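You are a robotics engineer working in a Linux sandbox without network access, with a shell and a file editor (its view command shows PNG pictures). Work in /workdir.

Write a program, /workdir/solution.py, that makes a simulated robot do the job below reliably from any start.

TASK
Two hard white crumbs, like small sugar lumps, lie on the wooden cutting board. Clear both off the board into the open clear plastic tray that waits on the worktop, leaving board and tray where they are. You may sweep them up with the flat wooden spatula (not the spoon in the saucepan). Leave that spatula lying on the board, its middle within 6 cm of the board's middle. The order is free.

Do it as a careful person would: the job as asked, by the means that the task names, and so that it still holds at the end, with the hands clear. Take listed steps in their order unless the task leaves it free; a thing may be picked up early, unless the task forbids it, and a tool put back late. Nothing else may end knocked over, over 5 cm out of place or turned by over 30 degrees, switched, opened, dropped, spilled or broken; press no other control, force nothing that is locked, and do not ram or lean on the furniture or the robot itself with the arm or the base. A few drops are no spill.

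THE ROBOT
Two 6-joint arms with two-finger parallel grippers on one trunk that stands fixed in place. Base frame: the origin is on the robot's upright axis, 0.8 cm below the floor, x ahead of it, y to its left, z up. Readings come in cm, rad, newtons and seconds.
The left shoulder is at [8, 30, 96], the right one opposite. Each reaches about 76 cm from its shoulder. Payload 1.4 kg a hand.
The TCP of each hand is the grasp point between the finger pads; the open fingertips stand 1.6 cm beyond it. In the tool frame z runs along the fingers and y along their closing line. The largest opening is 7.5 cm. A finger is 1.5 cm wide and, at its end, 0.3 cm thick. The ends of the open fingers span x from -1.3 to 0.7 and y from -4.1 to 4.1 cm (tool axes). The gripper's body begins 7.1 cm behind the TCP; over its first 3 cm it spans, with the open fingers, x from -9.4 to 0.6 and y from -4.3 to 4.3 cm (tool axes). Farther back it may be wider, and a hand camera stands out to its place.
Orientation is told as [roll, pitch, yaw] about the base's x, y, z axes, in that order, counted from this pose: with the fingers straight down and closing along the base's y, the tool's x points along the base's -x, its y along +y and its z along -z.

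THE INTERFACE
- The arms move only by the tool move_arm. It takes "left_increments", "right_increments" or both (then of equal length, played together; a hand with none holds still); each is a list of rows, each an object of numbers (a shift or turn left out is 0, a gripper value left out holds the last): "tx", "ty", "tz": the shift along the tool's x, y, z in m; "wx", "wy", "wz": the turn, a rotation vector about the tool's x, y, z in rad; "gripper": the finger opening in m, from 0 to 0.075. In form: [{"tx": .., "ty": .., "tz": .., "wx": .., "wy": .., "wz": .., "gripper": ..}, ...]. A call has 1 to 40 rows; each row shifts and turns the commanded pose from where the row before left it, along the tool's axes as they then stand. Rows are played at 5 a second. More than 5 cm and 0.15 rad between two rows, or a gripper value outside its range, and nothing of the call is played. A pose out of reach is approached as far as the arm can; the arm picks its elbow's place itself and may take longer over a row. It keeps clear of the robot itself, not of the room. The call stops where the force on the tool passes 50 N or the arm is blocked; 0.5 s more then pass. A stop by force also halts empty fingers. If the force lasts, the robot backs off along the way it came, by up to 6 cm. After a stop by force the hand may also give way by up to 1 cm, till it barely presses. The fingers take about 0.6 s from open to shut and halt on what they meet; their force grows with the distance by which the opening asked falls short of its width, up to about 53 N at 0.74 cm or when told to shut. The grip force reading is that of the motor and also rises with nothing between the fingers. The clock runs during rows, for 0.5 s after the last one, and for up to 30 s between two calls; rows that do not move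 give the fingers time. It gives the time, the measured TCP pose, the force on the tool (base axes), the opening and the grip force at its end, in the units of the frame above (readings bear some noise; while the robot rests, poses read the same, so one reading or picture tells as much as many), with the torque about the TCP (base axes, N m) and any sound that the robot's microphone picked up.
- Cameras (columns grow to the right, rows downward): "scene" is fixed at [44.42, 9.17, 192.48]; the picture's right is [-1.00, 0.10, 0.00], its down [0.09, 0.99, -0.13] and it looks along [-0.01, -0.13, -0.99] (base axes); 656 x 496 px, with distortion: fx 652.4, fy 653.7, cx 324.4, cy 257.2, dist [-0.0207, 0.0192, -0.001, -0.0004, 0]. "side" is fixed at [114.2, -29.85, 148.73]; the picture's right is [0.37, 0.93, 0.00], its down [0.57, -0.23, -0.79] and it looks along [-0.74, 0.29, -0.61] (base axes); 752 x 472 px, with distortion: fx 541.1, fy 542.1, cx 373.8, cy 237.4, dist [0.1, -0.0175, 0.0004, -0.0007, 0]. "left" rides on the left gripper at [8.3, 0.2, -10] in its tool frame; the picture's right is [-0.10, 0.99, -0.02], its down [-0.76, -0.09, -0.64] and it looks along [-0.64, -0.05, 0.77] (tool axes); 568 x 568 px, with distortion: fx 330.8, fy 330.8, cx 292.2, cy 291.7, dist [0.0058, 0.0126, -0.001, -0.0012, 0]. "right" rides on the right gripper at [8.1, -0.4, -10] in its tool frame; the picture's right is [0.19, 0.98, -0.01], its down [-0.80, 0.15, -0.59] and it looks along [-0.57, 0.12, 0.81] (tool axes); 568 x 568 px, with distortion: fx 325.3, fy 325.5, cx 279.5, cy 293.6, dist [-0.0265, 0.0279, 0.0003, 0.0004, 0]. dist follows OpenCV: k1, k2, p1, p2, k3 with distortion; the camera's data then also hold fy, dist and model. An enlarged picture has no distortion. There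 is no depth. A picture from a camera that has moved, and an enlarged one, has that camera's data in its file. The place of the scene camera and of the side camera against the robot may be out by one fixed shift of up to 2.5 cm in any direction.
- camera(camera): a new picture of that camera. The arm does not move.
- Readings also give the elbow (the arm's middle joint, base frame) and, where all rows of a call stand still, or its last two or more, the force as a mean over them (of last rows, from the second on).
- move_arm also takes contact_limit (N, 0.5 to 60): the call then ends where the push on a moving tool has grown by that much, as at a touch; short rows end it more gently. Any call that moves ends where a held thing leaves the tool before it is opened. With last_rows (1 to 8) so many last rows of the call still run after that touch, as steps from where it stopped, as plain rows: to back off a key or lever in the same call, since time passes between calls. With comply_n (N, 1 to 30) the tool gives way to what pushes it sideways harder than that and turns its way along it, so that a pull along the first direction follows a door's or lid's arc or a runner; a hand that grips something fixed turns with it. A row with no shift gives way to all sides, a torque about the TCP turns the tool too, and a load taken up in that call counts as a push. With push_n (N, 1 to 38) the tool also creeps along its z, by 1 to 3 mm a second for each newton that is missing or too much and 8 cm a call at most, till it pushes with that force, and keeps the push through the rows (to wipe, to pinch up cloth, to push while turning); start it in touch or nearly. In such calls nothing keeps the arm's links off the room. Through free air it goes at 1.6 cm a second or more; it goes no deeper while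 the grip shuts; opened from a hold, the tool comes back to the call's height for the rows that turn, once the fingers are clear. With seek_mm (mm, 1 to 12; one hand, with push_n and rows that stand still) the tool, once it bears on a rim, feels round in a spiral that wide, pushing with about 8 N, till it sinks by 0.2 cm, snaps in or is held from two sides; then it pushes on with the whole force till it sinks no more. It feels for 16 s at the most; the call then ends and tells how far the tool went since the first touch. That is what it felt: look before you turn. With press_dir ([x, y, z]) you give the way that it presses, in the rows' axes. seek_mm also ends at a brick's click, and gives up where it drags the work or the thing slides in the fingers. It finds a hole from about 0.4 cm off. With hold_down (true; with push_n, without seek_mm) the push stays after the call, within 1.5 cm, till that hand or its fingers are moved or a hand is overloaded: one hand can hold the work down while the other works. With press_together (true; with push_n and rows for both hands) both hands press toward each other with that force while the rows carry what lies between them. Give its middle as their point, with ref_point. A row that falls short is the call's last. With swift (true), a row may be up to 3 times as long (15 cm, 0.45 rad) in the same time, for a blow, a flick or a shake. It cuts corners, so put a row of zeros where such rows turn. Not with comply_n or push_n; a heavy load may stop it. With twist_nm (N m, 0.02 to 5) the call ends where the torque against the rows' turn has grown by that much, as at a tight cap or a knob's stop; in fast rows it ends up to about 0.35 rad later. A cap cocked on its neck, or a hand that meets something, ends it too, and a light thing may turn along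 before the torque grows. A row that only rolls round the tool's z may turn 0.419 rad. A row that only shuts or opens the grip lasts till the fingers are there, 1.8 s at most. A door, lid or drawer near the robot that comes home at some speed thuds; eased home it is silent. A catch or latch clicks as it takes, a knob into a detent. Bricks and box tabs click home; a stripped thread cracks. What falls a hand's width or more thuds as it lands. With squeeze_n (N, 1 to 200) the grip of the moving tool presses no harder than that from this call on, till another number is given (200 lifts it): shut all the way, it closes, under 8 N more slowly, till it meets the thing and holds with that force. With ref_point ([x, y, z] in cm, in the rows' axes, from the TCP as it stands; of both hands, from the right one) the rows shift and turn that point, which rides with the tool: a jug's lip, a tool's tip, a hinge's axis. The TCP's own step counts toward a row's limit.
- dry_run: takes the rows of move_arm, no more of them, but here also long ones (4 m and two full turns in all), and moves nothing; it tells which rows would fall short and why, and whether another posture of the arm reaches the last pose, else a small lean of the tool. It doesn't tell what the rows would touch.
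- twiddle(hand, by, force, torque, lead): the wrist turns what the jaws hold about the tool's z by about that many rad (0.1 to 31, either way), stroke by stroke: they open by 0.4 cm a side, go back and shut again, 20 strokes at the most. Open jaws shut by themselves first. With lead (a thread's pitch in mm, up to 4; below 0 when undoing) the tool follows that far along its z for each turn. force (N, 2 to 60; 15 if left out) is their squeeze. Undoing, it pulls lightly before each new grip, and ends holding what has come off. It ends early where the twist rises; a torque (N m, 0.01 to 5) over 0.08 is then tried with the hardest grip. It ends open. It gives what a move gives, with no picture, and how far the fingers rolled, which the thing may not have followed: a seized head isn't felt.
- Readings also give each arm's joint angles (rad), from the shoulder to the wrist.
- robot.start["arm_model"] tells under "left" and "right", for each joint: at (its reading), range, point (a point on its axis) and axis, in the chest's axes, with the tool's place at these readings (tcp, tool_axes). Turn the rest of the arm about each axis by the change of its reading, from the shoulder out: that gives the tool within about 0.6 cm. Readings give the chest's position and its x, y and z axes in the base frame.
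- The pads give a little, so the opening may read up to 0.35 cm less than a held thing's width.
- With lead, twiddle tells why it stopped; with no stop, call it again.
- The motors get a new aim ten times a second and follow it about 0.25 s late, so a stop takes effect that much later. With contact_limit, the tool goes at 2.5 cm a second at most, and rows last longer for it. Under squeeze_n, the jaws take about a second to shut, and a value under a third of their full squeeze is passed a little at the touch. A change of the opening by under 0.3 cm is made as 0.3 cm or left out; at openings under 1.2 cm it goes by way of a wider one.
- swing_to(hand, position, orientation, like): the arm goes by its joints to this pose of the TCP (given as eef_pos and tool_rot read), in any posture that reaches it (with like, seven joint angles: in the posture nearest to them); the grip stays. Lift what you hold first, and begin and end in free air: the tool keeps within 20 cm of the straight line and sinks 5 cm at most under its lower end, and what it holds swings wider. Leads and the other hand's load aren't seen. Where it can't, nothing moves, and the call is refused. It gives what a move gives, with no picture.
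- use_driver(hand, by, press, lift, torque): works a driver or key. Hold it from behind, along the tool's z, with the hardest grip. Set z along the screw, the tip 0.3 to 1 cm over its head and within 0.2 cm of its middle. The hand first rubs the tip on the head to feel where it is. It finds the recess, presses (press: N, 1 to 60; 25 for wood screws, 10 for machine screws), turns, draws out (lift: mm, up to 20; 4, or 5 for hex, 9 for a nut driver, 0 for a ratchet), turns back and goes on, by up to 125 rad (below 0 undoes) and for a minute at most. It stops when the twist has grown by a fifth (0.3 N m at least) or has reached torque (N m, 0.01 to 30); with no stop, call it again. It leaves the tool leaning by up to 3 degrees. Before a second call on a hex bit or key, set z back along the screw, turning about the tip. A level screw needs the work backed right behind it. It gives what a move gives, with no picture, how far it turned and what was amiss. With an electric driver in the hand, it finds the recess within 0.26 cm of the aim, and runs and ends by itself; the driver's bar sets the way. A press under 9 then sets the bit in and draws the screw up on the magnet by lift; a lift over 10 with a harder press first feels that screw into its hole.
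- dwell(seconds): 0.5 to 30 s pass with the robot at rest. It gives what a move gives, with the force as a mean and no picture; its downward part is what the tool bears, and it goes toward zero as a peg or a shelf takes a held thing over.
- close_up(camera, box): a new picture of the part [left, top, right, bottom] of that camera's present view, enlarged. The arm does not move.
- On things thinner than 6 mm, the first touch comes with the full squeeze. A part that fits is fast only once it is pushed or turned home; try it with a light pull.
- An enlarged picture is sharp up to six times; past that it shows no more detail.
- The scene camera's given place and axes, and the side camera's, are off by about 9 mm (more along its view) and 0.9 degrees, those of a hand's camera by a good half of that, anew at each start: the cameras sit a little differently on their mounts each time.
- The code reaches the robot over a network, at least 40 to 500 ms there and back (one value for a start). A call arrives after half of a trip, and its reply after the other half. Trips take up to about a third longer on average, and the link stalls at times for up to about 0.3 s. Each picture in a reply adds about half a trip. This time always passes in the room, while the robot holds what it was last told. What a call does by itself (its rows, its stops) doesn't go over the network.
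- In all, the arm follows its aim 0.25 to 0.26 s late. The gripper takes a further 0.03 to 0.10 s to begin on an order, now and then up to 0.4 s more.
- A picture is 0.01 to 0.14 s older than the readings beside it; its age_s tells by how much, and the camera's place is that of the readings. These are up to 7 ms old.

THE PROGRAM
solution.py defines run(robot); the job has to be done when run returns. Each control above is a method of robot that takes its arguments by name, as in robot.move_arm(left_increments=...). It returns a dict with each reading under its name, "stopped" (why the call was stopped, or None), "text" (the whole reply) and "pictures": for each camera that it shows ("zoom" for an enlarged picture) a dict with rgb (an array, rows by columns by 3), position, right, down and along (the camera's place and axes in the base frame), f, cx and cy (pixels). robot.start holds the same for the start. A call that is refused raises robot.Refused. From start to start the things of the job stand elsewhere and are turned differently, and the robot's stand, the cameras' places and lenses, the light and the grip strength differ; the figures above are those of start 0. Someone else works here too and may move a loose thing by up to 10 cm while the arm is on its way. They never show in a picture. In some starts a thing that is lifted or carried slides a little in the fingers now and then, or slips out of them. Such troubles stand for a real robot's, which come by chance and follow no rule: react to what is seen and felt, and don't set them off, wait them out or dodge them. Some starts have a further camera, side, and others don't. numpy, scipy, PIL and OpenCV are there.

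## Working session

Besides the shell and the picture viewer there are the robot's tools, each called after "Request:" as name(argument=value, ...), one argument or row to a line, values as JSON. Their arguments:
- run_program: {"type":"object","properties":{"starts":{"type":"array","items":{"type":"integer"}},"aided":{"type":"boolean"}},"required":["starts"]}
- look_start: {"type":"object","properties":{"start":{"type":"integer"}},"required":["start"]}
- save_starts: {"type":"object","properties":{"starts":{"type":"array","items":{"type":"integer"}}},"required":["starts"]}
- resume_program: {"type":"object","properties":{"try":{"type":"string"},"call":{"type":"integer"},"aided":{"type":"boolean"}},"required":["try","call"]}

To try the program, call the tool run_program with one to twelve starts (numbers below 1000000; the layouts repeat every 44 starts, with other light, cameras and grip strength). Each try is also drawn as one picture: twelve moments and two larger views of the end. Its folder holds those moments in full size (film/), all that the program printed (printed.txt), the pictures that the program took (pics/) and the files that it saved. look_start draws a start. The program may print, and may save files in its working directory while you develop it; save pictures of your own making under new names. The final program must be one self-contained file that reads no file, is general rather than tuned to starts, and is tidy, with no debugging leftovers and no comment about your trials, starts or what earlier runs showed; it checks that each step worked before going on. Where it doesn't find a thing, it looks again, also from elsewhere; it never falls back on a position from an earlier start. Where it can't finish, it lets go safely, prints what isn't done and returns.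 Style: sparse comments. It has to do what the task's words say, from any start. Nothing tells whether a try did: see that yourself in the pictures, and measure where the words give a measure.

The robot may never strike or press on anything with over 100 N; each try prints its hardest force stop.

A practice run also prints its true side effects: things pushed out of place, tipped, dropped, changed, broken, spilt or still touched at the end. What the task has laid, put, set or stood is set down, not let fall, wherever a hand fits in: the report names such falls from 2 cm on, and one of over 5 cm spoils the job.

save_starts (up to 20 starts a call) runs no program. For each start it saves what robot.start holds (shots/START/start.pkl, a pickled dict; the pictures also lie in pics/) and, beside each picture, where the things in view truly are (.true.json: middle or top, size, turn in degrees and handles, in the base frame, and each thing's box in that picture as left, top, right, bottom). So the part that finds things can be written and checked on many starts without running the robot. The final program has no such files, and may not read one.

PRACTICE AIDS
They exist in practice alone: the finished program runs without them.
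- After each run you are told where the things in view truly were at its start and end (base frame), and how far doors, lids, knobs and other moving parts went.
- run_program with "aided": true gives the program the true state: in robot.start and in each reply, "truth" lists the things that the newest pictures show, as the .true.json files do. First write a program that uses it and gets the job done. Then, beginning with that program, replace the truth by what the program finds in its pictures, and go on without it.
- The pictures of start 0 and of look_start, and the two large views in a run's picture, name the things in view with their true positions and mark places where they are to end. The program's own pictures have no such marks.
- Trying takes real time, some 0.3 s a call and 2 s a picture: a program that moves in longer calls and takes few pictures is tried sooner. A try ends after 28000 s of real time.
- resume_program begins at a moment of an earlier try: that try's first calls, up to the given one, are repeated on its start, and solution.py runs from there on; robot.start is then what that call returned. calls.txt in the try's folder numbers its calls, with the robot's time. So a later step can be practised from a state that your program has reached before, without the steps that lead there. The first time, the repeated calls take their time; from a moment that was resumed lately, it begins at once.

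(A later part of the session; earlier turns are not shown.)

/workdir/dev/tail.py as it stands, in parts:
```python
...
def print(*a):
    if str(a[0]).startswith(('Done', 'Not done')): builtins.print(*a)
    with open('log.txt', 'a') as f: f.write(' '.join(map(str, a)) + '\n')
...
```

Request:
run_program(
  starts=[268,277,292,305,266,269,273,267,270,271,274,275],
  aided=false,
)

```text
start 268: the program ran to its end; ended at 463 s after 194 calls; force stops 0; side effects: none; picture: runs/021_start268/film.png
truly, at the start (base frame, cm): sugar cube middle [71.2, -18.5, 89.6], turned -107.0 degrees; food box middle [65.2, 1.4, 89.7], turned -29.0 degrees; sugar cube middle [62.1, -15.7, 89.6], turned -107.0 degrees; wooden spatula middle [37.6, -13.4, 87.4], turned -94.0 degrees; board top [63.7, -27.2, 89.0], turned -107.0 degrees; small burner cap middle [49.9, 26.0, 89.2], turned -93.0 degrees; small burner crown middle [49.9, 26.0, 88.4], turned -93.0 degrees; wooden spoon middle [50.3, 44.0, 99.5], turned 49.0 degrees; black saucepan middle [51.3, 41.8, 98.0], turned -89.0 degrees; front right ring knob middle [49.0, 12.4, 88.6], turned to 0.0 degrees (shut 0.0, open 160.0); front left ring knob middle [54.7, 12.1, 88.6], turned to 0.0 degrees (shut 0.0, open 160.0); narrow pan support middle [61.0, 26.5, 89.1], turned -93.0 degrees; back left ring knob middle [60.1, 11.9, 88.6], turned to 0.0 degrees (shut 0.0, open 160.0); cutlery drawer middle [53.1, 44.3, 74.0], slid to 0.0 (shut 0.0, open 36.3); wide pan support middle [62.1, 49.8, 89.1], turned -93.0 degrees; utensil drawer middle [51.7, 10.7, 74.0], slid to 0.0 (shut 0.0, open 36.3)
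truly, at the end (base frame, cm): sugar cube middle [66.9, 2.7, 88.0], turned 122.0 degrees; food box middle [65.2, 1.4, 89.7], turned -29.0 degrees; sugar cube middle [68.5, 1.9, 87.8], turned 14.0 degrees; wooden spatula middle [63.5, -27.8, 89.5], turned -135.0 degrees; board top [63.7, -27.2, 89.0], turned -107.0 degrees; wooden spoon middle [50.3, 44.0, 99.5], turned 49.0 degrees; small burner cap middle [49.9, 26.0, 89.2], turned -93.0 degrees; black saucepan middle [51.3, 41.8, 98.0], turned -89.0 degrees; small burner crown middle [49.9, 26.0, 88.4], turned -93.0 degrees; front right ring knob middle [49.0, 12.4, 88.6], turned to 0.0 degrees (shut 0.0, open 160.0); front left ring knob middle [54.7, 12.1, 88.6], turned to 0.0 degrees (shut 0.0, open 160.0); narrow pan support middle [61.0, 26.5, 89.1], turned -93.0 degrees
truly, parts that move: front right ring knob turns from 0 (shut) to 160 (open) degrees: 0 at the start, 0 to 0 on the way, 0 at the end; front left ring knob turns from 0 (shut) to 160 (open) degrees: 0 at the start, 0 to 0 on the way, 0 at the end; back left ring knob turns from 0 (shut) to 160 (open) degrees: 0 at the start, 0 to 0 on the way, 0 at the end; cutlery drawer slides from 0 (shut) to 363 (open) mm: 0 at the start, 0 to 0 on the way, 0 at the end; utensil drawer slides from 0 (shut) to 363 (open) mm: 0 at the start, 0 to 0 on the way, 0 at the end; cloth drawer slides from 0 (shut) to 363 (open) mm: 0 at the start, 0 to 0 on the way, 0 at the end; back right ring knob turns from 0 (shut) to 160 (open) degrees: 0 at the start, 0 to 0 on the way, 0 at the end; dial turns from 0 (shut) to 355 (open) degrees: 0 at the start, 0 to 0 on the way, 0 at the end
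Done.

start 277: the program ran to its end; ended at 417 s after 164 calls; force stops 0; side effects: none; picture: runs/021_start277/film.png
truly, at the start (base frame, cm): sugar cube middle [45.5, -76.3, 98.5], turned -132.0 degrees; food box middle [58.4, -60.4, 98.7], turned 67.0 degrees; sugar cube middle [37.7, -69.1, 98.5], turned -132.0 degrees; wooden spatula middle [17.8, -61.1, 96.1], turned -145.0 degrees; board top [33.7, -81.4, 97.8], turned -132.0 degrees; front right ring knob middle [56.4, -41.7, 97.4], turned to 0.0 degrees (shut 0.0, open 160.0); utensil drawer middle [57.3, -45.0, 81.2], slid to 0.0 (shut 0.0, open 40.5); front left ring knob middle [60.7, -46.2, 97.4], turned to 0.0 degrees (shut 0.0, open 160.0); small burner crown middle [67.7, -31.5, 97.1], turned -137.0 degrees; small burner cap middle [67.7, -31.5, 98.0], turned -137.0 degrees; back left ring knob middle [64.9, -50.7, 97.4], turned to 0.0 degrees (shut 0.0, open 160.0)
truly, at the end (base frame, cm): sugar cube middle [56.9, -61.4, 96.6], turned -96.0 degrees; food box middle [58.4, -60.4, 98.7], turned 67.0 degrees; sugar cube middle [55.1, -65.6, 96.7], turned -35.0 degrees; wooden spatula middle [33.3, -81.3, 98.4], turned -96.0 degrees; board top [33.7, -81.4, 97.8], turned -132.0 degrees; front right ring knob middle [56.4, -41.7, 97.4], turned to 0.0 degrees (shut 0.0, open 160.0); front left ring knob middle [60.7, -46.2, 97.4], turned to 0.0 degrees (shut 0.0, open 160.0)
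truly, parts that move: front right ring knob turns from 0 (shut) to 160 (open) degrees: 0 at the start, 0 to 0 on the way, 0 at the end; utensil drawer slides from 0 (shut) to 405 (open) mm: 0 at the start, 0 to 0 on the way, 0 at the end; front left ring knob turns from 0 (shut) to 160 (open) degrees: 0 at the start, 0 to 0 on the way, 0 at the end; back left ring knob turns from 0 (shut) to 160 (open) degrees: 0 at the start, 0 to 0 on the way, 0 at the end; back right ring knob turns from 0 (shut) to 160 (open) degrees: 0 at the start, 0 to 0 on the way, 0 at the end; cloth drawer slides from 0 (shut) to 405 (open) mm: 0 at the start, 0 to 0 on the way, 0 at the end; lighter button slides from 0 (shut) to 4 (open) mm: -0 at the start, -0 to -0 on the way, -0 at the end; spice drawer slides from 0 (shut) to 405 (open) mm: 0 at the start, 0 to 0 on the way, 0 at the end
Done.

start 292: the program ran to its end; ended at 447 s after 197 calls; force stops 0; side effects: none; picture: runs/021_start292/film.png
truly, at the start (base frame, cm): sugar cube middle [73.1, -42.1, 97.6], turned -135.0 degrees; food box middle [76.5, -26.7, 97.9], turned -39.0 degrees; sugar cube middle [65.6, -34.6, 97.6], turned -135.0 degrees; wooden spatula middle [53.4, -28.0, 95.2], turned -149.0 degrees; board top [61.1, -46.6, 96.9], turned -135.0 degrees; cloth drawer middle [51.1, -44.8, 80.4], slid to 0.0 (shut 0.0, open 40.1); wooden board middle [61.1, -46.6, 95.8], turned -135.0 degrees
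truly, at the end (base frame, cm): sugar cube middle [73.2, -24.4, 95.7], turned -141.0 degrees; food box middle [76.5, -26.7, 97.9], turned -39.0 degrees; sugar cube middle [75.6, -24.2, 95.7], turned 1.0 degrees; wooden spatula middle [60.6, -47.2, 97.5], turned -176.0 degrees; board top [61.1, -46.6, 96.9], turned -135.0 degrees; wooden board middle [61.1, -46.6, 95.8], turned -135.0 degrees
truly, parts that move: cloth drawer slides from 0 (shut) to 401 (open) mm: 0 at the start, 0 to 0 on the way, 0 at the end; front right ring knob turns from 0 (shut) to 160 (open) degrees: 0 at the start, 0 to 0 on the way, 0 at the end; front left ring knob turns from 0 (shut) to 160 (open) degrees: 0 at the start, 0 to 0 on the way, 0 at the end; back left ring knob turns from 0 (shut) to 160 (open) degrees: 0 at the start, 0 to 0 on the way, 0 at the end; back right ring knob turns from 0 (shut) to 160 (open) degrees: 0 at the start, 0 to 0 on the way, 0 at the end; dial turns from 0 (shut) to 355 (open) degrees: 0 at the start, 0 to 0 on the way, 0 at the end; utensil drawer slides from 0 (shut) to 401 (open) mm: 0 at the start, 0 to 0 on the way, 0 at the end; lighter button slides from 0 (shut) to 4 (open) mm: -0 at the start, -0 to -0 on the way, -0 at the end
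Setback: the board was not found.
Done.

start 305: the program ran to its end; ended at 507 s after 215 calls; force stops 0; side effects: none; picture: runs/021_start305/film.png
truly, at the start (base frame, cm): sugar cube middle [70.7, -5.5, 88.3], turned -97.0 degrees; food box middle [62.2, 7.2, 88.5], turned -178.0 degrees; sugar cube middle [61.2, -4.4, 88.3], turned -97.0 degrees; wooden spatula middle [45.0, -3.5, 86.2], turned 87.0 degrees; board top [64.7, -15.4, 87.7], turned -97.0 degrees; small burner cap middle [53.4, 30.1, 87.9], turned -88.0 degrees; small burner crown middle [53.4, 30.1, 87.1], turned -88.0 degrees; cloth drawer middle [57.2, -20.4, 72.7], slid to 0.0 (shut 0.0, open 36.3); front right ring knob middle [53.5, 16.5, 87.3], turned to 0.0 degrees (shut 0.0, open 160.0); wooden board middle [64.7, -15.4, 86.7], turned -97.0 degrees; wooden spoon middle [52.4, 48.2, 98.3], turned 53.0 degrees; front left ring knob middle [59.1, 16.7, 87.3], turned to 0.0 degrees (shut 0.0, open 160.0); black saucepan middle [53.5, 46.1, 96.7], turned -84.0 degrees; utensil drawer middle [56.2, 15.1, 72.8], slid to 0.0 (shut 0.0, open 36.3); narrow pan support middle [64.4, 31.5, 87.9], turned -88.0 degrees; cutlery drawer middle [55.2, 48.7, 72.8], slid to 0.0 (shut 0.0, open 36.3)
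truly, at the end (base frame, cm): sugar cube middle [65.1, 8.1, 86.7], turned -89.0 degrees; food box middle [62.2, 7.2, 88.5], turned -178.0 degrees; sugar cube middle [59.2, 6.7, 86.6], turned -68.0 degrees; wooden spatula middle [64.8, -18.1, 88.3], turned 67.0 degrees; board top [64.7, -15.3, 87.7], turned -97.0 degrees; wooden spoon middle [52.4, 48.2, 98.3], turned 53.0 degrees; small burner cap middle [53.4, 30.1, 87.9], turned -88.0 degrees; small burner crown middle [53.4, 30.1, 87.1], turned -88.0 degrees; black saucepan middle [53.5, 46.1, 96.7], turned -84.0 degrees; front right ring knob middle [53.5, 16.5, 87.3], turned to 0.0 degrees (shut 0.0, open 160.0)
truly, parts that move: cloth drawer slides from 0 (shut) to 363 (open) mm: 0 at the start, 0 to 0 on the way, 0 at the end; front right ring knob turns from 0 (shut) to 160 (open) degrees: 0 at the start, 0 to 0 on the way, 0 at the end; front left ring knob turns from 0 (shut) to 160 (open) degrees: 0 at the start, 0 to 0 on the way, 0 at the end; utensil drawer slides from 0 (shut) to 363 (open) mm: 0 at the start, 0 to 0 on the way, 0 at the end; cutlery drawer slides from 0 (shut) to 363 (open) mm: 0 at the start, 0 to 0 on the way, 0 at the end; back left ring knob turns from 0 (shut) to 160 (open) degrees: 0 at the start, 0 to 0 on the way, 0 at the end; back right ring knob turns from 0 (shut) to 160 (open) degrees: 0 at the start, 0 to 0 on the way, 0 at the end; dial turns from 0 (shut) to 355 (open) degrees: 0 at the start, 0 to 0 on the way, 0 at the end
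Setback: the spatula does not show at its place.
Done.

start 266: the program ran to its end; ended at 538 s after 243 calls; force stops 0; side effects: none; picture: runs/021_start266/film.png
truly, at the start (base frame, cm): sugar cube middle [80.8, 19.0, 95.7], turned -101.0 degrees; food box middle [72.3, 38.9, 96.1], turned 27.0 degrees; sugar cube middle [70.7, 20.9, 95.7], turned -101.0 degrees; wooden spatula middle [46.9, 6.2, 93.5], turned -82.0 degrees; board top [73.6, 8.9, 95.2], turned -101.0 degrees; front right ring knob middle [47.8, 47.7, 94.7], turned to 0.0 degrees (shut 0.0, open 160.0); small burner cap middle [46.6, 62.3, 95.4], turned -84.0 degrees; small burner crown middle [46.6, 62.3, 94.5], turned -84.0 degrees; front left ring knob middle [53.8, 48.3, 94.7], turned to 0.0 degrees (shut 0.0, open 160.0); utensil drawer middle [50.8, 46.4, 79.1], slid to 0.0 (shut 0.0, open 39.1); back left ring knob middle [59.6, 48.9, 94.7], turned to 0.0 degrees (shut 0.0, open 160.0); narrow pan support middle [58.4, 64.6, 95.3], turned -84.0 degrees; wooden spoon middle [44.2, 81.6, 106.5], turned 57.0 degrees; cloth drawer middle [54.6, 8.3, 79.0], slid to 0.0 (shut 0.0, open 39.1); back right ring knob middle [65.3, 49.5, 94.7], turned to 0.0 degrees (shut 0.0, open 160.0); black saucepan middle [45.6, 79.5, 104.9], turned -80.0 degrees
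truly, at the end (base frame, cm): sugar cube middle [77.3, 39.5, 93.9], turned 68.0 degrees; food box middle [72.3, 38.9, 96.1], turned 27.0 degrees; sugar cube middle [71.0, 36.1, 94.1], turned -78.0 degrees; wooden spatula middle [69.7, 9.2, 95.7], turned -16.0 degrees; board top [73.6, 8.9, 95.2], turned -101.0 degrees; front right ring knob middle [47.8, 47.7, 94.7], turned to 0.0 degrees (shut 0.0, open 160.0); small burner cap middle [46.6, 62.3, 95.4], turned -84.0 degrees; small burner crown middle [46.6, 62.3, 94.5], turned -84.0 degrees; front left ring knob middle [53.8, 48.3, 94.7], turned to 0.0 degrees (shut 0.0, open 160.0); back left ring knob middle [59.6, 48.9, 94.7], turned to 0.0 degrees (shut 0.0, open 160.0)
truly, parts that move: front right ring knob turns from 0 (shut) to 160 (open) degrees: 0 at the start, 0 to 0 on the way, 0 at the end; front left ring knob turns from 0 (shut) to 160 (open) degrees: 0 at the start, 0 to 0 on the way, 0 at the end; utensil drawer slides from 0 (shut) to 391 (open) mm: 0 at the start, 0 to 0 on the way, 0 at the end; back left ring knob turns from 0 (shut) to 160 (open) degrees: 0 at the start, 0 to 0 on the way, 0 at the end; cloth drawer slides from 0 (shut) to 391 (open) mm: 0 at the start, 0 to 0 on the way, 0 at the end; back right ring knob turns from 0 (shut) to 160 (open) degrees: 0 at the start, 0 to 0 on the way, 0 at the end; lighter button slides from 0 (shut) to 4 (open) mm: -0 at the start, -0 to -0 on the way, -0 at the end; dial turns from 0 (shut) to 355 (open) degrees: 0 at the start, 0 to 0 on the way, 0 at the end
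Done.

start 269: the program ran to its end; ended at 468 s after 224 calls; force stops 0; side effects: none; picture: runs/021_start269/film.png
truly, at the start (base frame, cm): sugar cube middle [77.4, -14.8, 98.5], turned -106.0 degrees; food box middle [62.2, 2.6, 98.7], turned 6.0 degrees; sugar cube middle [67.2, -11.9, 98.5], turned -106.0 degrees; wooden spatula middle [39.1, -13.5, 96.1], turned -73.0 degrees; board top [69.1, -24.6, 97.8], turned -106.0 degrees; small burner cap middle [51.9, 33.7, 98.1], turned -90.0 degrees; small burner crown middle [51.9, 33.7, 97.2], turned -90.0 degrees; front right ring knob middle [51.7, 18.6, 97.4], turned to 0.0 degrees (shut 0.0, open 160.0); front left ring knob middle [57.9, 18.6, 97.4], turned to 0.0 degrees (shut 0.0, open 160.0); wooden spoon middle [51.4, 53.8, 109.6], turned 52.0 degrees; narrow pan support middle [64.3, 34.9, 98.0], turned -90.0 degrees; utensil drawer middle [54.7, 16.9, 81.2], slid to 0.0 (shut 0.0, open 40.4); back left ring knob middle [64.0, 18.6, 97.4], turned to 0.0 degrees (shut 0.0, open 160.0); black saucepan middle [52.7, 51.5, 107.9], turned -86.0 degrees; large burner crown middle [52.0, 60.8, 97.2], turned -90.0 degrees; cutlery drawer middle [54.6, 54.3, 81.2], slid to 0.0 (shut 0.0, open 40.4)
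truly, at the end (base frame, cm): sugar cube middle [62.1, 4.0, 96.5], turned -34.0 degrees; food box middle [62.2, 2.6, 98.7], turned 6.0 degrees; sugar cube middle [61.0, 1.1, 96.5], turned -135.0 degrees; wooden spatula middle [68.3, -24.2, 98.4], turned -150.0 degrees; board top [69.1, -24.6, 97.8], turned -106.0 degrees; small burner cap middle [51.9, 33.7, 98.1], turned -90.0 degrees; small burner crown middle [51.9, 33.7, 97.2], turned -90.0 degrees; front right ring knob middle [51.7, 18.6, 97.4], turned to 0.0 degrees (shut 0.0, open 160.0); wooden spoon middle [51.4, 53.8, 109.6], turned 52.0 degrees; front left ring knob middle [57.9, 18.6, 97.4], turned to 0.0 degrees (shut 0.0, open 160.0); black saucepan middle [52.7, 51.5, 107.9], turned -86.0 degrees; narrow pan support middle [64.3, 34.9, 98.0], turned -90.0 degrees; back left ring knob middle [64.0, 18.6, 97.4], turned to 0.0 degrees (shut 0.0, open 160.0)
truly, parts that move: front right ring knob turns from 0 (shut) to 160 (open) degrees: 0 at the start, 0 to 0 on the way, 0 at the end; front left ring knob turns from 0 (shut) to 160 (open) degrees: 0 at the start, 0 to 0 on the way, 0 at the end; utensil drawer slides from 0 (shut) to 404 (open) mm: 0 at the start, 0 to 0 on the way, 0 at the end; back left ring knob turns from 0 (shut) to 160 (open) degrees: 0 at the start, 0 to 0 on the way, 0 at the end; cutlery drawer slides from 0 (shut) to 404 (open) mm: 0 at the start, 0 to 0 on the way, 0 at the end; cloth drawer slides from 0 (shut) to 404 (open) mm: 0 at the start, 0 to 0 on the way, 0 at the end; back right ring knob turns from 0 (shut) to 160 (open) degrees: 0 at the start, 0 to 0 on the way, 0 at the end; lighter button slides from 0 (shut) to 4 (open) mm: -0 at the start, -0 to -0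 on the way, -0 at the end
Done.

start 273: the program ran to its end; ended at 624 s after 259 calls; force stops 0; side effects: none; picture: runs/021_start273/film.png
truly, at the start (base frame, cm): sugar cube middle [77.1, -1.2, 98.6], turned -101.0 degrees; food box middle [78.1, 21.9, 98.9], turned 13.0 degrees; sugar cube middle [66.8, 0.8, 98.6], turned -101.0 degrees; wooden spatula middle [51.8, 1.9, 96.3], turned 99.0 degrees; board top [69.8, -11.5, 98.0], turned -101.0 degrees; small burner cap middle [58.8, 49.1, 98.2], turned -96.0 degrees; front right ring knob middle [56.9, 34.2, 97.6], turned to 0.0 degrees (shut 0.0, open 160.0); small burner crown middle [58.8, 49.1, 97.3], turned -96.0 degrees; cloth drawer middle [55.6, -6.8, 81.5], slid to 0.0 (shut 0.0, open 40.0); front left ring knob middle [63.1, 33.5, 97.6], turned to 0.0 degrees (shut 0.0, open 160.0); wooden board middle [69.8, -11.5, 96.8], turned -101.0 degrees; utensil drawer middle [59.7, 32.2, 81.5], slid to 0.0 (shut 0.0, open 40.0); wooden spoon middle [60.3, 69.0, 109.6], turned 46.0 degrees
truly, at the end (base frame, cm): sugar cube middle [74.0, 18.7, 96.9], turned -18.0 degrees; food box middle [78.1, 21.9, 98.9], turned 13.0 degrees; sugar cube middle [82.8, 24.1, 96.9], turned 115.0 degrees; wooden spatula middle [70.1, -11.7, 98.6], turned 37.0 degrees; board top [69.8, -11.5, 98.0], turned -101.0 degrees; front right ring knob middle [56.9, 34.2, 97.6], turned to 0.0 degrees (shut 0.0, open 160.0); small burner cap middle [58.8, 49.1, 98.2], turned -96.0 degrees; small burner crown middle [58.8, 49.1, 97.3], turned -96.0 degrees
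truly, parts that move: front right ring knob turns from 0 (shut) to 160 (open) degrees: 0 at the start, 0 to 0 on the way, 0 at the end; cloth drawer slides from 0 (shut) to 400 (open) mm: 0 at the start, 0 to 0 on the way, 0 at the end; front left ring knob turns from 0 (shut) to 160 (open) degrees: 0 at the start, 0 to 0 on the way, 0 at the end; utensil drawer slides from 0 (shut) to 400 (open) mm: 0 at the start, 0 to 0 on the way, 0 at the end; back left ring knob turns from 0 (shut) to 160 (open) degrees: 0 at the start, 0 to 0 on the way, 0 at the end; back right ring knob turns from 0 (shut) to 160 (open) degrees: 0 at the start, 0 to 0 on the way, 0 at the end; dial turns from 0 (shut) to 355 (open) degrees: 0 at the start, 0 to 0 on the way, 0 at the end; lighter button slides from 0 (shut) to 4 (open) mm: -0 at the start, -0 to -0 on the way, -0 at the end
Done.

start 267: the program ran to its end; ended at 369 s after 165 calls; force stops 0; side effects: none; picture: runs/021_start267/film.png
truly, at the start (base frame, cm): sugar cube middle [17.3, 89.2, 96.4], turned -1.0 degrees; food box middle [-2.1, 76.5, 96.5], turned 95.0 degrees; sugar cube middle [17.1, 78.8, 96.4], turned -1.0 degrees; wooden spatula middle [30.9, 54.9, 94.0], turned -21.0 degrees; board top [28.6, 83.7, 95.7], turned -1.0 degrees; cloth drawer middle [25.3, 67.8, 79.4], slid to 0.0 (shut 0.0, open 39.6)
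truly, at the end (base frame, cm): sugar cube middle [-2.9, 76.3, 94.5], turned -5.0 degrees; food box middle [-2.1, 76.5, 96.5], turned 95.0 degrees; sugar cube middle [-2.0, 73.7, 94.7], turned -39.0 degrees; wooden spatula middle [28.6, 82.8, 96.3], turned 35.0 degrees; board top [28.6, 83.7, 95.7], turned -1.0 degrees
truly, parts that move: cloth drawer slides from 0 (shut) to 396 (open) mm: 0 at the start, 0 to 0 on the way, 0 at the end; front right ring knob turns from 0 (shut) to 160 (open) degrees: 0 at the start, 0 to 0 on the way, 0 at the end; front left ring knob turns from 0 (shut) to 160 (open) degrees: 0 at the start, 0 to 0 on the way, 0 at the end; back left ring knob turns from 0 (shut) to 160 (open) degrees: 0 at the start, 0 to 0 on the way, 0 at the end; back right ring knob turns from 0 (shut) to 160 (open) degrees: 0 at the start, 0 to 0 on the way, 0 at the end; dial turns from 0 (shut) to 355 (open) degrees: 0 at the start, 0 to 0 on the way, 0 at the end; utensil drawer slides from 0 (shut) to 396 (open) mm: 0 at the start, 0 to 0 on the way, 0 at the end; lighter button slides from 0 (shut) to 4 (open) mm: -0 at the start, -0 to -0 on the way, -0 at the end
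Done.

start 270: the program ran to its end; ended at 496 s after 193 calls; force stops 0; side effects: none; picture: runs/021_start270/film.png
truly, at the start (base frame, cm): sugar cube middle [68.9, 0.8, 87.5], turned -97.0 degrees; food box middle [70.9, 12.8, 87.8], turned 9.0 degrees; sugar cube middle [59.5, 2.0, 87.5], turned -97.0 degrees; wooden spatula middle [43.8, -1.8, 85.4], turned 94.0 degrees; board top [63.0, -9.0, 87.0], turned -97.0 degrees; small burner cap middle [52.4, 35.0, 87.2], turned -88.0 degrees; small burner crown middle [52.4, 35.0, 86.4], turned -88.0 degrees; front right ring knob middle [52.7, 21.5, 86.6], turned to 0.0 degrees (shut 0.0, open 160.0); cloth drawer middle [56.8, -15.2, 72.0], slid to 0.0 (shut 0.0, open 36.1); front left ring knob middle [58.3, 21.7, 86.6], turned to 0.0 degrees (shut 0.0, open 160.0); utensil drawer middle [55.4, 20.1, 72.1], slid to 0.0 (shut 0.0, open 36.1); wooden board middle [63.0, -9.0, 85.9], turned -97.0 degrees; wooden spoon middle [51.3, 53.0, 97.4], turned 54.0 degrees; narrow pan support middle [63.4, 36.5, 87.1], turned -88.0 degrees; back left ring knob middle [63.7, 21.9, 86.6], turned to 0.0 degrees (shut 0.0, open 160.0); black saucepan middle [52.4, 50.9, 95.9], turned -84.0 degrees
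truly, at the end (base frame, cm): sugar cube middle [68.5, 11.5, 85.8], turned -80.0 degrees; food box middle [70.9, 12.8, 87.8], turned 9.0 degrees; sugar cube middle [71.2, 11.6, 86.0], turned -122.0 degrees; wooden spatula middle [61.8, -8.7, 87.5], turned 44.0 degrees; board top [63.0, -9.0, 87.0], turned -97.0 degrees; hood fan button middle [43.8, 22.4, 155.1], slid to -0.0 (shut 0.0, open 0.1); wooden spoon middle [51.3, 53.0, 97.4], turned 54.0 degrees; small burner cap middle [52.4, 35.0, 87.2], turned -88.0 degrees; small burner crown middle [52.4, 35.0, 86.4], turned -88.0 degrees; front right ring knob middle [52.7, 21.5, 86.6], turned to 0.0 degrees (shut 0.0, open 160.0)
truly, parts that move: front right ring knob turns from 0 (shut) to 160 (open) degrees: 0 at the start, 0 to 0 on the way, 0 at the end; cloth drawer slides from 0 (shut) to 361 (open) mm: 0 at the start, 0 to 0 on the way, 0 at the end; front left ring knob turns from 0 (shut) to 160 (open) degrees: 0 at the start, 0 to 0 on the way, 0 at the end; utensil drawer slides from 0 (shut) to 361 (open) mm: 0 at the start, 0 to 0 on the way, 0 at the end; back left ring knob turns from 0 (shut) to 160 (open) degrees: 0 at the start, 0 to 0 on the way, 0 at the end; cutlery drawer slides from 0 (shut) to 361 (open) mm: 0 at the start, 0 to 0 on the way, 0 at the end; back right ring knob turns from 0 (shut) to 160 (open) degrees: 0 at the start, 0 to 0 on the way, 0 at the end; hood fan button slides from 0 (shut) to 1 (open) mm: -0 at the start, -0 to -0 on the way, -0 at the end
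Done.

start 271: the program ran to its end; ended at 446 s after 177 calls; force stops 0; side effects: none; picture: runs/021_start271/film.png
truly, at the start (base frame, cm): sugar cube middle [65.1, -4.9, 84.7], turned -84.0 degrees; food box middle [63.0, 6.0, 85.0], turned -1.0 degrees; sugar cube middle [56.0, -6.0, 84.7], turned -84.0 degrees; wooden spatula middle [40.2, -20.6, 82.6], turned 89.0 degrees; board top [61.7, -15.5, 84.1], turned -84.0 degrees; small burner cap middle [53.6, 25.8, 84.3], turned -91.0 degrees; small burner crown middle [53.6, 25.8, 83.5], turned -91.0 degrees; wooden spoon middle [53.5, 43.3, 94.3], turned 51.0 degrees; front right ring knob middle [53.2, 12.7, 83.7], turned to 0.0 degrees (shut 0.0, open 160.0); black saucepan middle [54.5, 41.2, 92.8], turned -87.0 degrees; large burner crown middle [54.1, 49.4, 83.5], turned -91.0 degrees; cloth drawer middle [55.2, -23.1, 69.6], slid to 0.0 (shut 0.0, open 35.0); narrow pan support middle [64.3, 26.7, 84.3], turned -91.0 degrees; front left ring knob middle [58.6, 12.6, 83.7], turned to 0.0 degrees (shut 0.0, open 160.0); wooden board middle [61.7, -15.5, 83.1], turned -84.0 degrees; cutlery drawer middle [56.2, 43.7, 69.7], slid to 0.0 (shut 0.0, open 35.0)
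truly, at the end (base frame, cm): sugar cube middle [60.6, 5.7, 83.3], turned -51.0 degrees; food box middle [63.0, 6.0, 85.0], turned -1.0 degrees; sugar cube middle [62.7, 4.1, 83.1], turned -83.0 degrees; wooden spatula middle [61.4, -15.6, 84.6], turned -106.0 degrees; board top [61.7, -15.5, 84.1], turned -84.0 degrees; wooden spoon middle [53.5, 43.3, 94.3], turned 51.0 degrees; black saucepan middle [54.5, 41.2, 92.8], turned -87.0 degrees; small burner cap middle [53.6, 25.8, 84.3], turned -91.0 degrees; small burner crown middle [53.6, 25.8, 83.5], turned -91.0 degrees
truly, parts that move: front right ring knob turns from 0 (shut) to 160 (open) degrees: 0 at the start, 0 to 0 on the way, 0 at the end; cloth drawer slides from 0 (shut) to 350 (open) mm: 0 at the start, 0 to 0 on the way, 0 at the end; front left ring knob turns from 0 (shut) to 160 (open) degrees: 0 at the start, 0 to 0 on the way, 0 at the end; cutlery drawer slides from 0 (shut) to 350 (open) mm: 0 at the start, 0 to 0 on the way, 0 at the end; back left ring knob turns from 0 (shut) to 160 (open) degrees: 0 at the start, 0 to 0 on the way, 0 at the end; utensil drawer slides from 0 (shut) to 350 (open) mm: 0 at the start, 0 to 0 on the way, 0 at the end; back right ring knob turns from 0 (shut) to 160 (open) degrees: 0 at the start, 0 to 0 on the way, 0 at the end; dial turns from 0 (shut) to 355 (open) degrees: 0 at the start, 0 to 0 on the way, 0 at the end
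Done.

start 274: the program ran to its end; ended at 409 s after 179 calls; force stops 0; side effects: none; picture: runs/021_start274/film.png
truly, at the start (base frame, cm): sugar cube middle [63.9, -11.9, 85.8], turned -96.0 degrees; food box middle [60.4, 1.4, 86.0], turned 160.0 degrees; sugar cube middle [54.6, -10.9, 85.8], turned -96.0 degrees; wooden spatula middle [41.5, -5.4, 83.7], turned -84.0 degrees; board top [58.1, -21.6, 85.2], turned -96.0 degrees; small burner cap middle [55.4, 29.4, 85.4], turned -91.0 degrees; small burner crown middle [55.4, 29.4, 84.6], turned -91.0 degrees; wooden board middle [58.1, -21.6, 84.2], turned -96.0 degrees; front right ring knob middle [55.0, 16.2, 84.8], turned to 0.0 degrees (shut 0.0, open 160.0); wooden spoon middle [55.2, 47.1, 95.5], turned 51.0 degrees; front left ring knob middle [60.5, 16.1, 84.8], turned to 0.0 degrees (shut 0.0, open 160.0); cloth drawer middle [57.2, -20.0, 70.6], slid to 0.0 (shut 0.0, open 35.4); black saucepan middle [56.2, 45.0, 94.0], turned -87.0 degrees; narrow pan support middle [66.2, 30.3, 85.4], turned -91.0 degrees; utensil drawer middle [57.6, 14.6, 70.7], slid to 0.0 (shut 0.0, open 35.4); back left ring knob middle [65.8, 16.1, 84.8], turned to 0.0 degrees (shut 0.0, open 160.0)
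truly, at the end (base frame, cm): sugar cube middle [60.7, 2.7, 84.1], turned -29.0 degrees; food box middle [60.4, 1.4, 86.0], turned 160.0 degrees; sugar cube middle [63.2, 2.7, 84.1], turned 131.0 degrees; wooden spatula middle [57.9, -22.1, 85.8], turned -124.0 degrees; board top [58.1, -21.6, 85.2], turned -96.0 degrees; wooden spoon middle [55.2, 47.1, 95.5], turned 51.0 degrees; small burner cap middle [55.4, 29.4, 85.4], turned -91.0 degrees; small burner crown middle [55.4, 29.4, 84.6], turned -91.0 degrees; black saucepan middle [56.2, 45.0, 94.0], turned -87.0 degrees
truly, parts that move: front right ring knob turns from 0 (shut) to 160 (open) degrees: 0 at the start, 0 to 0 on the way, 0 at the end; front left ring knob turns from 0 (shut) to 160 (open) degrees: 0 at the start, 0 to 0 on the way, 0 at the end; cloth drawer slides from 0 (shut) to 354 (open) mm: 0 at the start, 0 to 0 on the way, 0 at the end; utensil drawer slides from 0 (shut) to 354 (open) mm: 0 at the start, 0 to 0 on the way, 0 at the end; back left ring knob turns from 0 (shut) to 160 (open) degrees: 0 at the start, 0 to 0 on the way, 0 at the end; cutlery drawer slides from 0 (shut) to 354 (open) mm: 0 at the start, 0 to 0 on the way, 0 at the end; back right ring knob turns from 0 (shut) to 160 (open) degrees: 0 at the start, 0 to 0 on the way, 0 at the end; hood light button slides from 0 (shut) to 1 (open) mm: -0 at the start, -0 to -0 on the way, -0 at the end
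Done.

start 275: the program ran to its end; ended at 433 s after 177 calls; force stops 0; side effects: none; picture: runs/021_start275/film.png
truly, at the start (base frame, cm): sugar cube middle [59.7, -16.7, 86.4], turned -91.0 degrees; food box middle [53.8, -3.4, 86.5], turned -28.0 degrees; sugar cube middle [50.4, -16.6, 86.4], turned -91.0 degrees; wooden spatula middle [35.5, -15.9, 84.2], turned -87.0 degrees; board top [54.9, -27.0, 85.8], turned -91.0 degrees; wooden board middle [54.9, -27.0, 84.7], turned -91.0 degrees; small burner cap middle [49.4, 24.9, 86.0], turned -93.0 degrees; small burner crown middle [49.4, 24.9, 85.2], turned -93.0 degrees; front right ring knob middle [48.5, 11.6, 85.4], turned to 0.0 degrees (shut 0.0, open 160.0); front left ring knob middle [54.0, 11.3, 85.4], turned to 0.0 degrees (shut 0.0, open 160.0); wooden spoon middle [49.9, 42.7, 96.1], turned 49.0 degrees; black saucepan middle [50.8, 40.5, 94.6], turned -89.0 degrees; utensil drawer middle [51.1, 10.0, 71.1], slid to 0.0 (shut 0.0, open 35.6); narrow pan support middle [60.3, 25.4, 85.9], turned -93.0 degrees; garlic bulb middle [72.2, -32.8, 86.1], turned 5.0 degrees; back left ring knob middle [59.3, 11.1, 85.4], turned to 0.0 degrees (shut 0.0, open 160.0)
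truly, at the end (base frame, cm): sugar cube middle [55.3, -4.2, 84.7], turned -15.0 degrees; food box middle [53.8, -3.4, 86.5], turned -28.0 degrees; sugar cube middle [53.8, -1.9, 84.7], turned 161.0 degrees; wooden spatula middle [54.8, -27.5, 86.3], turned -107.0 degrees; board top [54.9, -26.9, 85.8], turned -91.0 degrees; wooden spoon middle [49.9, 42.7, 96.1], turned 49.0 degrees; small burner cap middle [49.4, 24.9, 86.0], turned -93.0 degrees; small burner crown middle [49.4, 24.9, 85.2], turned -93.0 degrees; black saucepan middle [50.8, 40.5, 94.6], turned -89.0 degrees; front right ring knob middle [48.5, 11.6, 85.4], turned to 0.0 degrees (shut 0.0, open 160.0); wooden board middle [54.9, -26.9, 84.7], turned -91.0 degrees
truly, parts that move: front right ring knob turns from 0 (shut) to 160 (open) degrees: 0 at the start, 0 to 0 on the way, 0 at the end; front left ring knob turns from 0 (shut) to 160 (open) degrees: 0 at the start, 0 to 0 on the way, 0 at the end; utensil drawer slides from 0 (shut) to 356 (open) mm: 0 at the start, 0 to 0 on the way, 0 at the end; back left ring knob turns from 0 (shut) to 160 (open) degrees: 0 at the start, 0 to 0 on the way, 0 at the end; cutlery drawer slides from 0 (shut) to 356 (open) mm: 0 at the start, 0 to 0 on the way, 0 at the end; back right ring knob turns from 0 (shut) to 160 (open) degrees: 0 at the start, 0 to 0 on the way, 0 at the end; cloth drawer slides from 0 (shut) to 356 (open) mm: 0 at the start, 0 to 0 on the way, 0 at the end; dial turns from 0 (shut) to 355 (open) degrees: 0 at the start, 0 to 0 on the way, 0 at the end
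Done.
```

```bash
cd /workdir; ls runs/021_start268; cat > dev/chk.py <<'E'
import numpy as np
D={268:((66.9,2.7,88.0),(68.5,1.9,87.8),(65.2,1.4,89.7,-29),(63.5,-27.8,89.5),(63.7,-27.2,89.0)),
277:((56.9,-61.4,96.6),(55.1,-65.6,96.7),(58.4,-60.4,98.7,67),(33.3,-81.3,98.4),(33.7,-81.4,97.8)),
292:((73.2,-24.4,95.7),(75.6,-24.2,95.7),(76.5,-26.7,97.9,-39),(60.6,-47.2,97.5),(61.1,-46.6,96.9)),
305:((65.1,8.1,86.7),(59.2,6.7,86.6),(62.2,7.2,88.5,-178),(64.8,-18.1,88.3),(64.7,-15.3,87.7)),
266:((77.3,39.5,93.9),(71.0,36.1,94.1),(72.3,38.9,96.1,27),(69.7,9.2,95.7),(73.6,8.9,95.2)),
269:((62.1,4.0,96.5),(61.0,1.1,96.5),(62.2,2.6,98.7,6),(68.3,-24.2,98.4),(69.1,-24.6,97.8)),
273:((74.0,18.7,96.9),(82.8,24.1,96.9),(78.1,21.9,98.9,13),(70.1,-11.7,98.6),(69.8,-11.5,98.0)),
267:((-2.9,76.3,94.5),(-2.0,73.7,94.7),(-2.1,76.5,96.5,95),(28.6,82.8,96.3),(28.6,83.7,95.7)),
270:((68.5,11.5,85.8),(71.2,11.6,86.0),(70.9,12.8,87.8,9),(61.8,-8.7,87.5),(63.0,-9.0,87.0)),
271:((60.6,5.7,83.3),(62.7,4.1,83.1),(63.0,6.0,85.0,-1),(61.4,-15.6,84.6),(61.7,-15.5,84.1)),
274:((60.7,2.7,84.1),(63.2,2.7,84.1),(60.4,1.4,86.0,160),(57.9,-22.1,85.8),(58.1,-21.6,85.2)),
275:((55.3,-4.2,84.7),(53.8,-1.9,84.7),(53.8,-3.4,86.5,-28),(54.8,-27.5,86.3),(54.9,-26.9,85.8))}
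for s,(a,b,t,sp,bd) in D.items():
    y=np.radians(t[3]); R=np.array([[np.cos(y),-np.sin(y),0],[np.sin(y),np.cos(y),0],[0,0,1]])
    d=np.subtract(sp,bd)
    print(s,[(np.subtract(c,t[:3])@R).round(1).tolist() for c in (a,b)],'spatula off %.1f up %.1f'%(np.hypot(*d[:2]),d[2]))
E
python3 dev/chk.py
```

```text
calls.txt
film
film.png
pics
printed.txt
solution.py
268 [[0.9, 2.0, -1.7], [2.6, 2.0, -1.9]] spatula off 0.6 up 0.5
277 [[-1.5, 1.0, -2.1], [-6.1, 1.0, -2.0]] spatula off 0.4 up 0.6
292 [[-4.0, -0.3, -2.2], [-2.3, 1.4, -2.2]] spatula off 0.8 up 0.6
305 [[-2.9, -0.8, -1.8], [3.0, 0.4, -1.9]] spatula off 2.8 up 0.6
266 [[4.7, -1.7, -2.2], [-2.4, -1.9, -2.0]] spatula off 3.9 up 0.5
269 [[0.0, 1.4, -2.2], [-1.4, -1.4, -2.2]] spatula off 0.9 up 0.6
273 [[-4.7, -2.2, -2.0], [5.1, 1.1, -2.0]] spatula off 0.4 up 0.6
267 [[-0.1, 0.8, -2.0], [-2.8, 0.1, -1.8]] spatula off 0.9 up 0.6
270 [[-2.6, -0.9, -2.0], [0.1, -1.2, -1.8]] spatula off 1.2 up 0.5
271 [[-2.4, -0.3, -1.7], [-0.3, -1.9, -1.9]] spatula off 0.3 up 0.5
274 [[0.2, -1.3, -1.9], [-2.2, -2.2, -1.9]] spatula off 0.5 up 0.6
275 [[1.7, -0.0, -1.8], [-0.7, 1.3, -1.8]] spatula off 0.6 up 0.5
```

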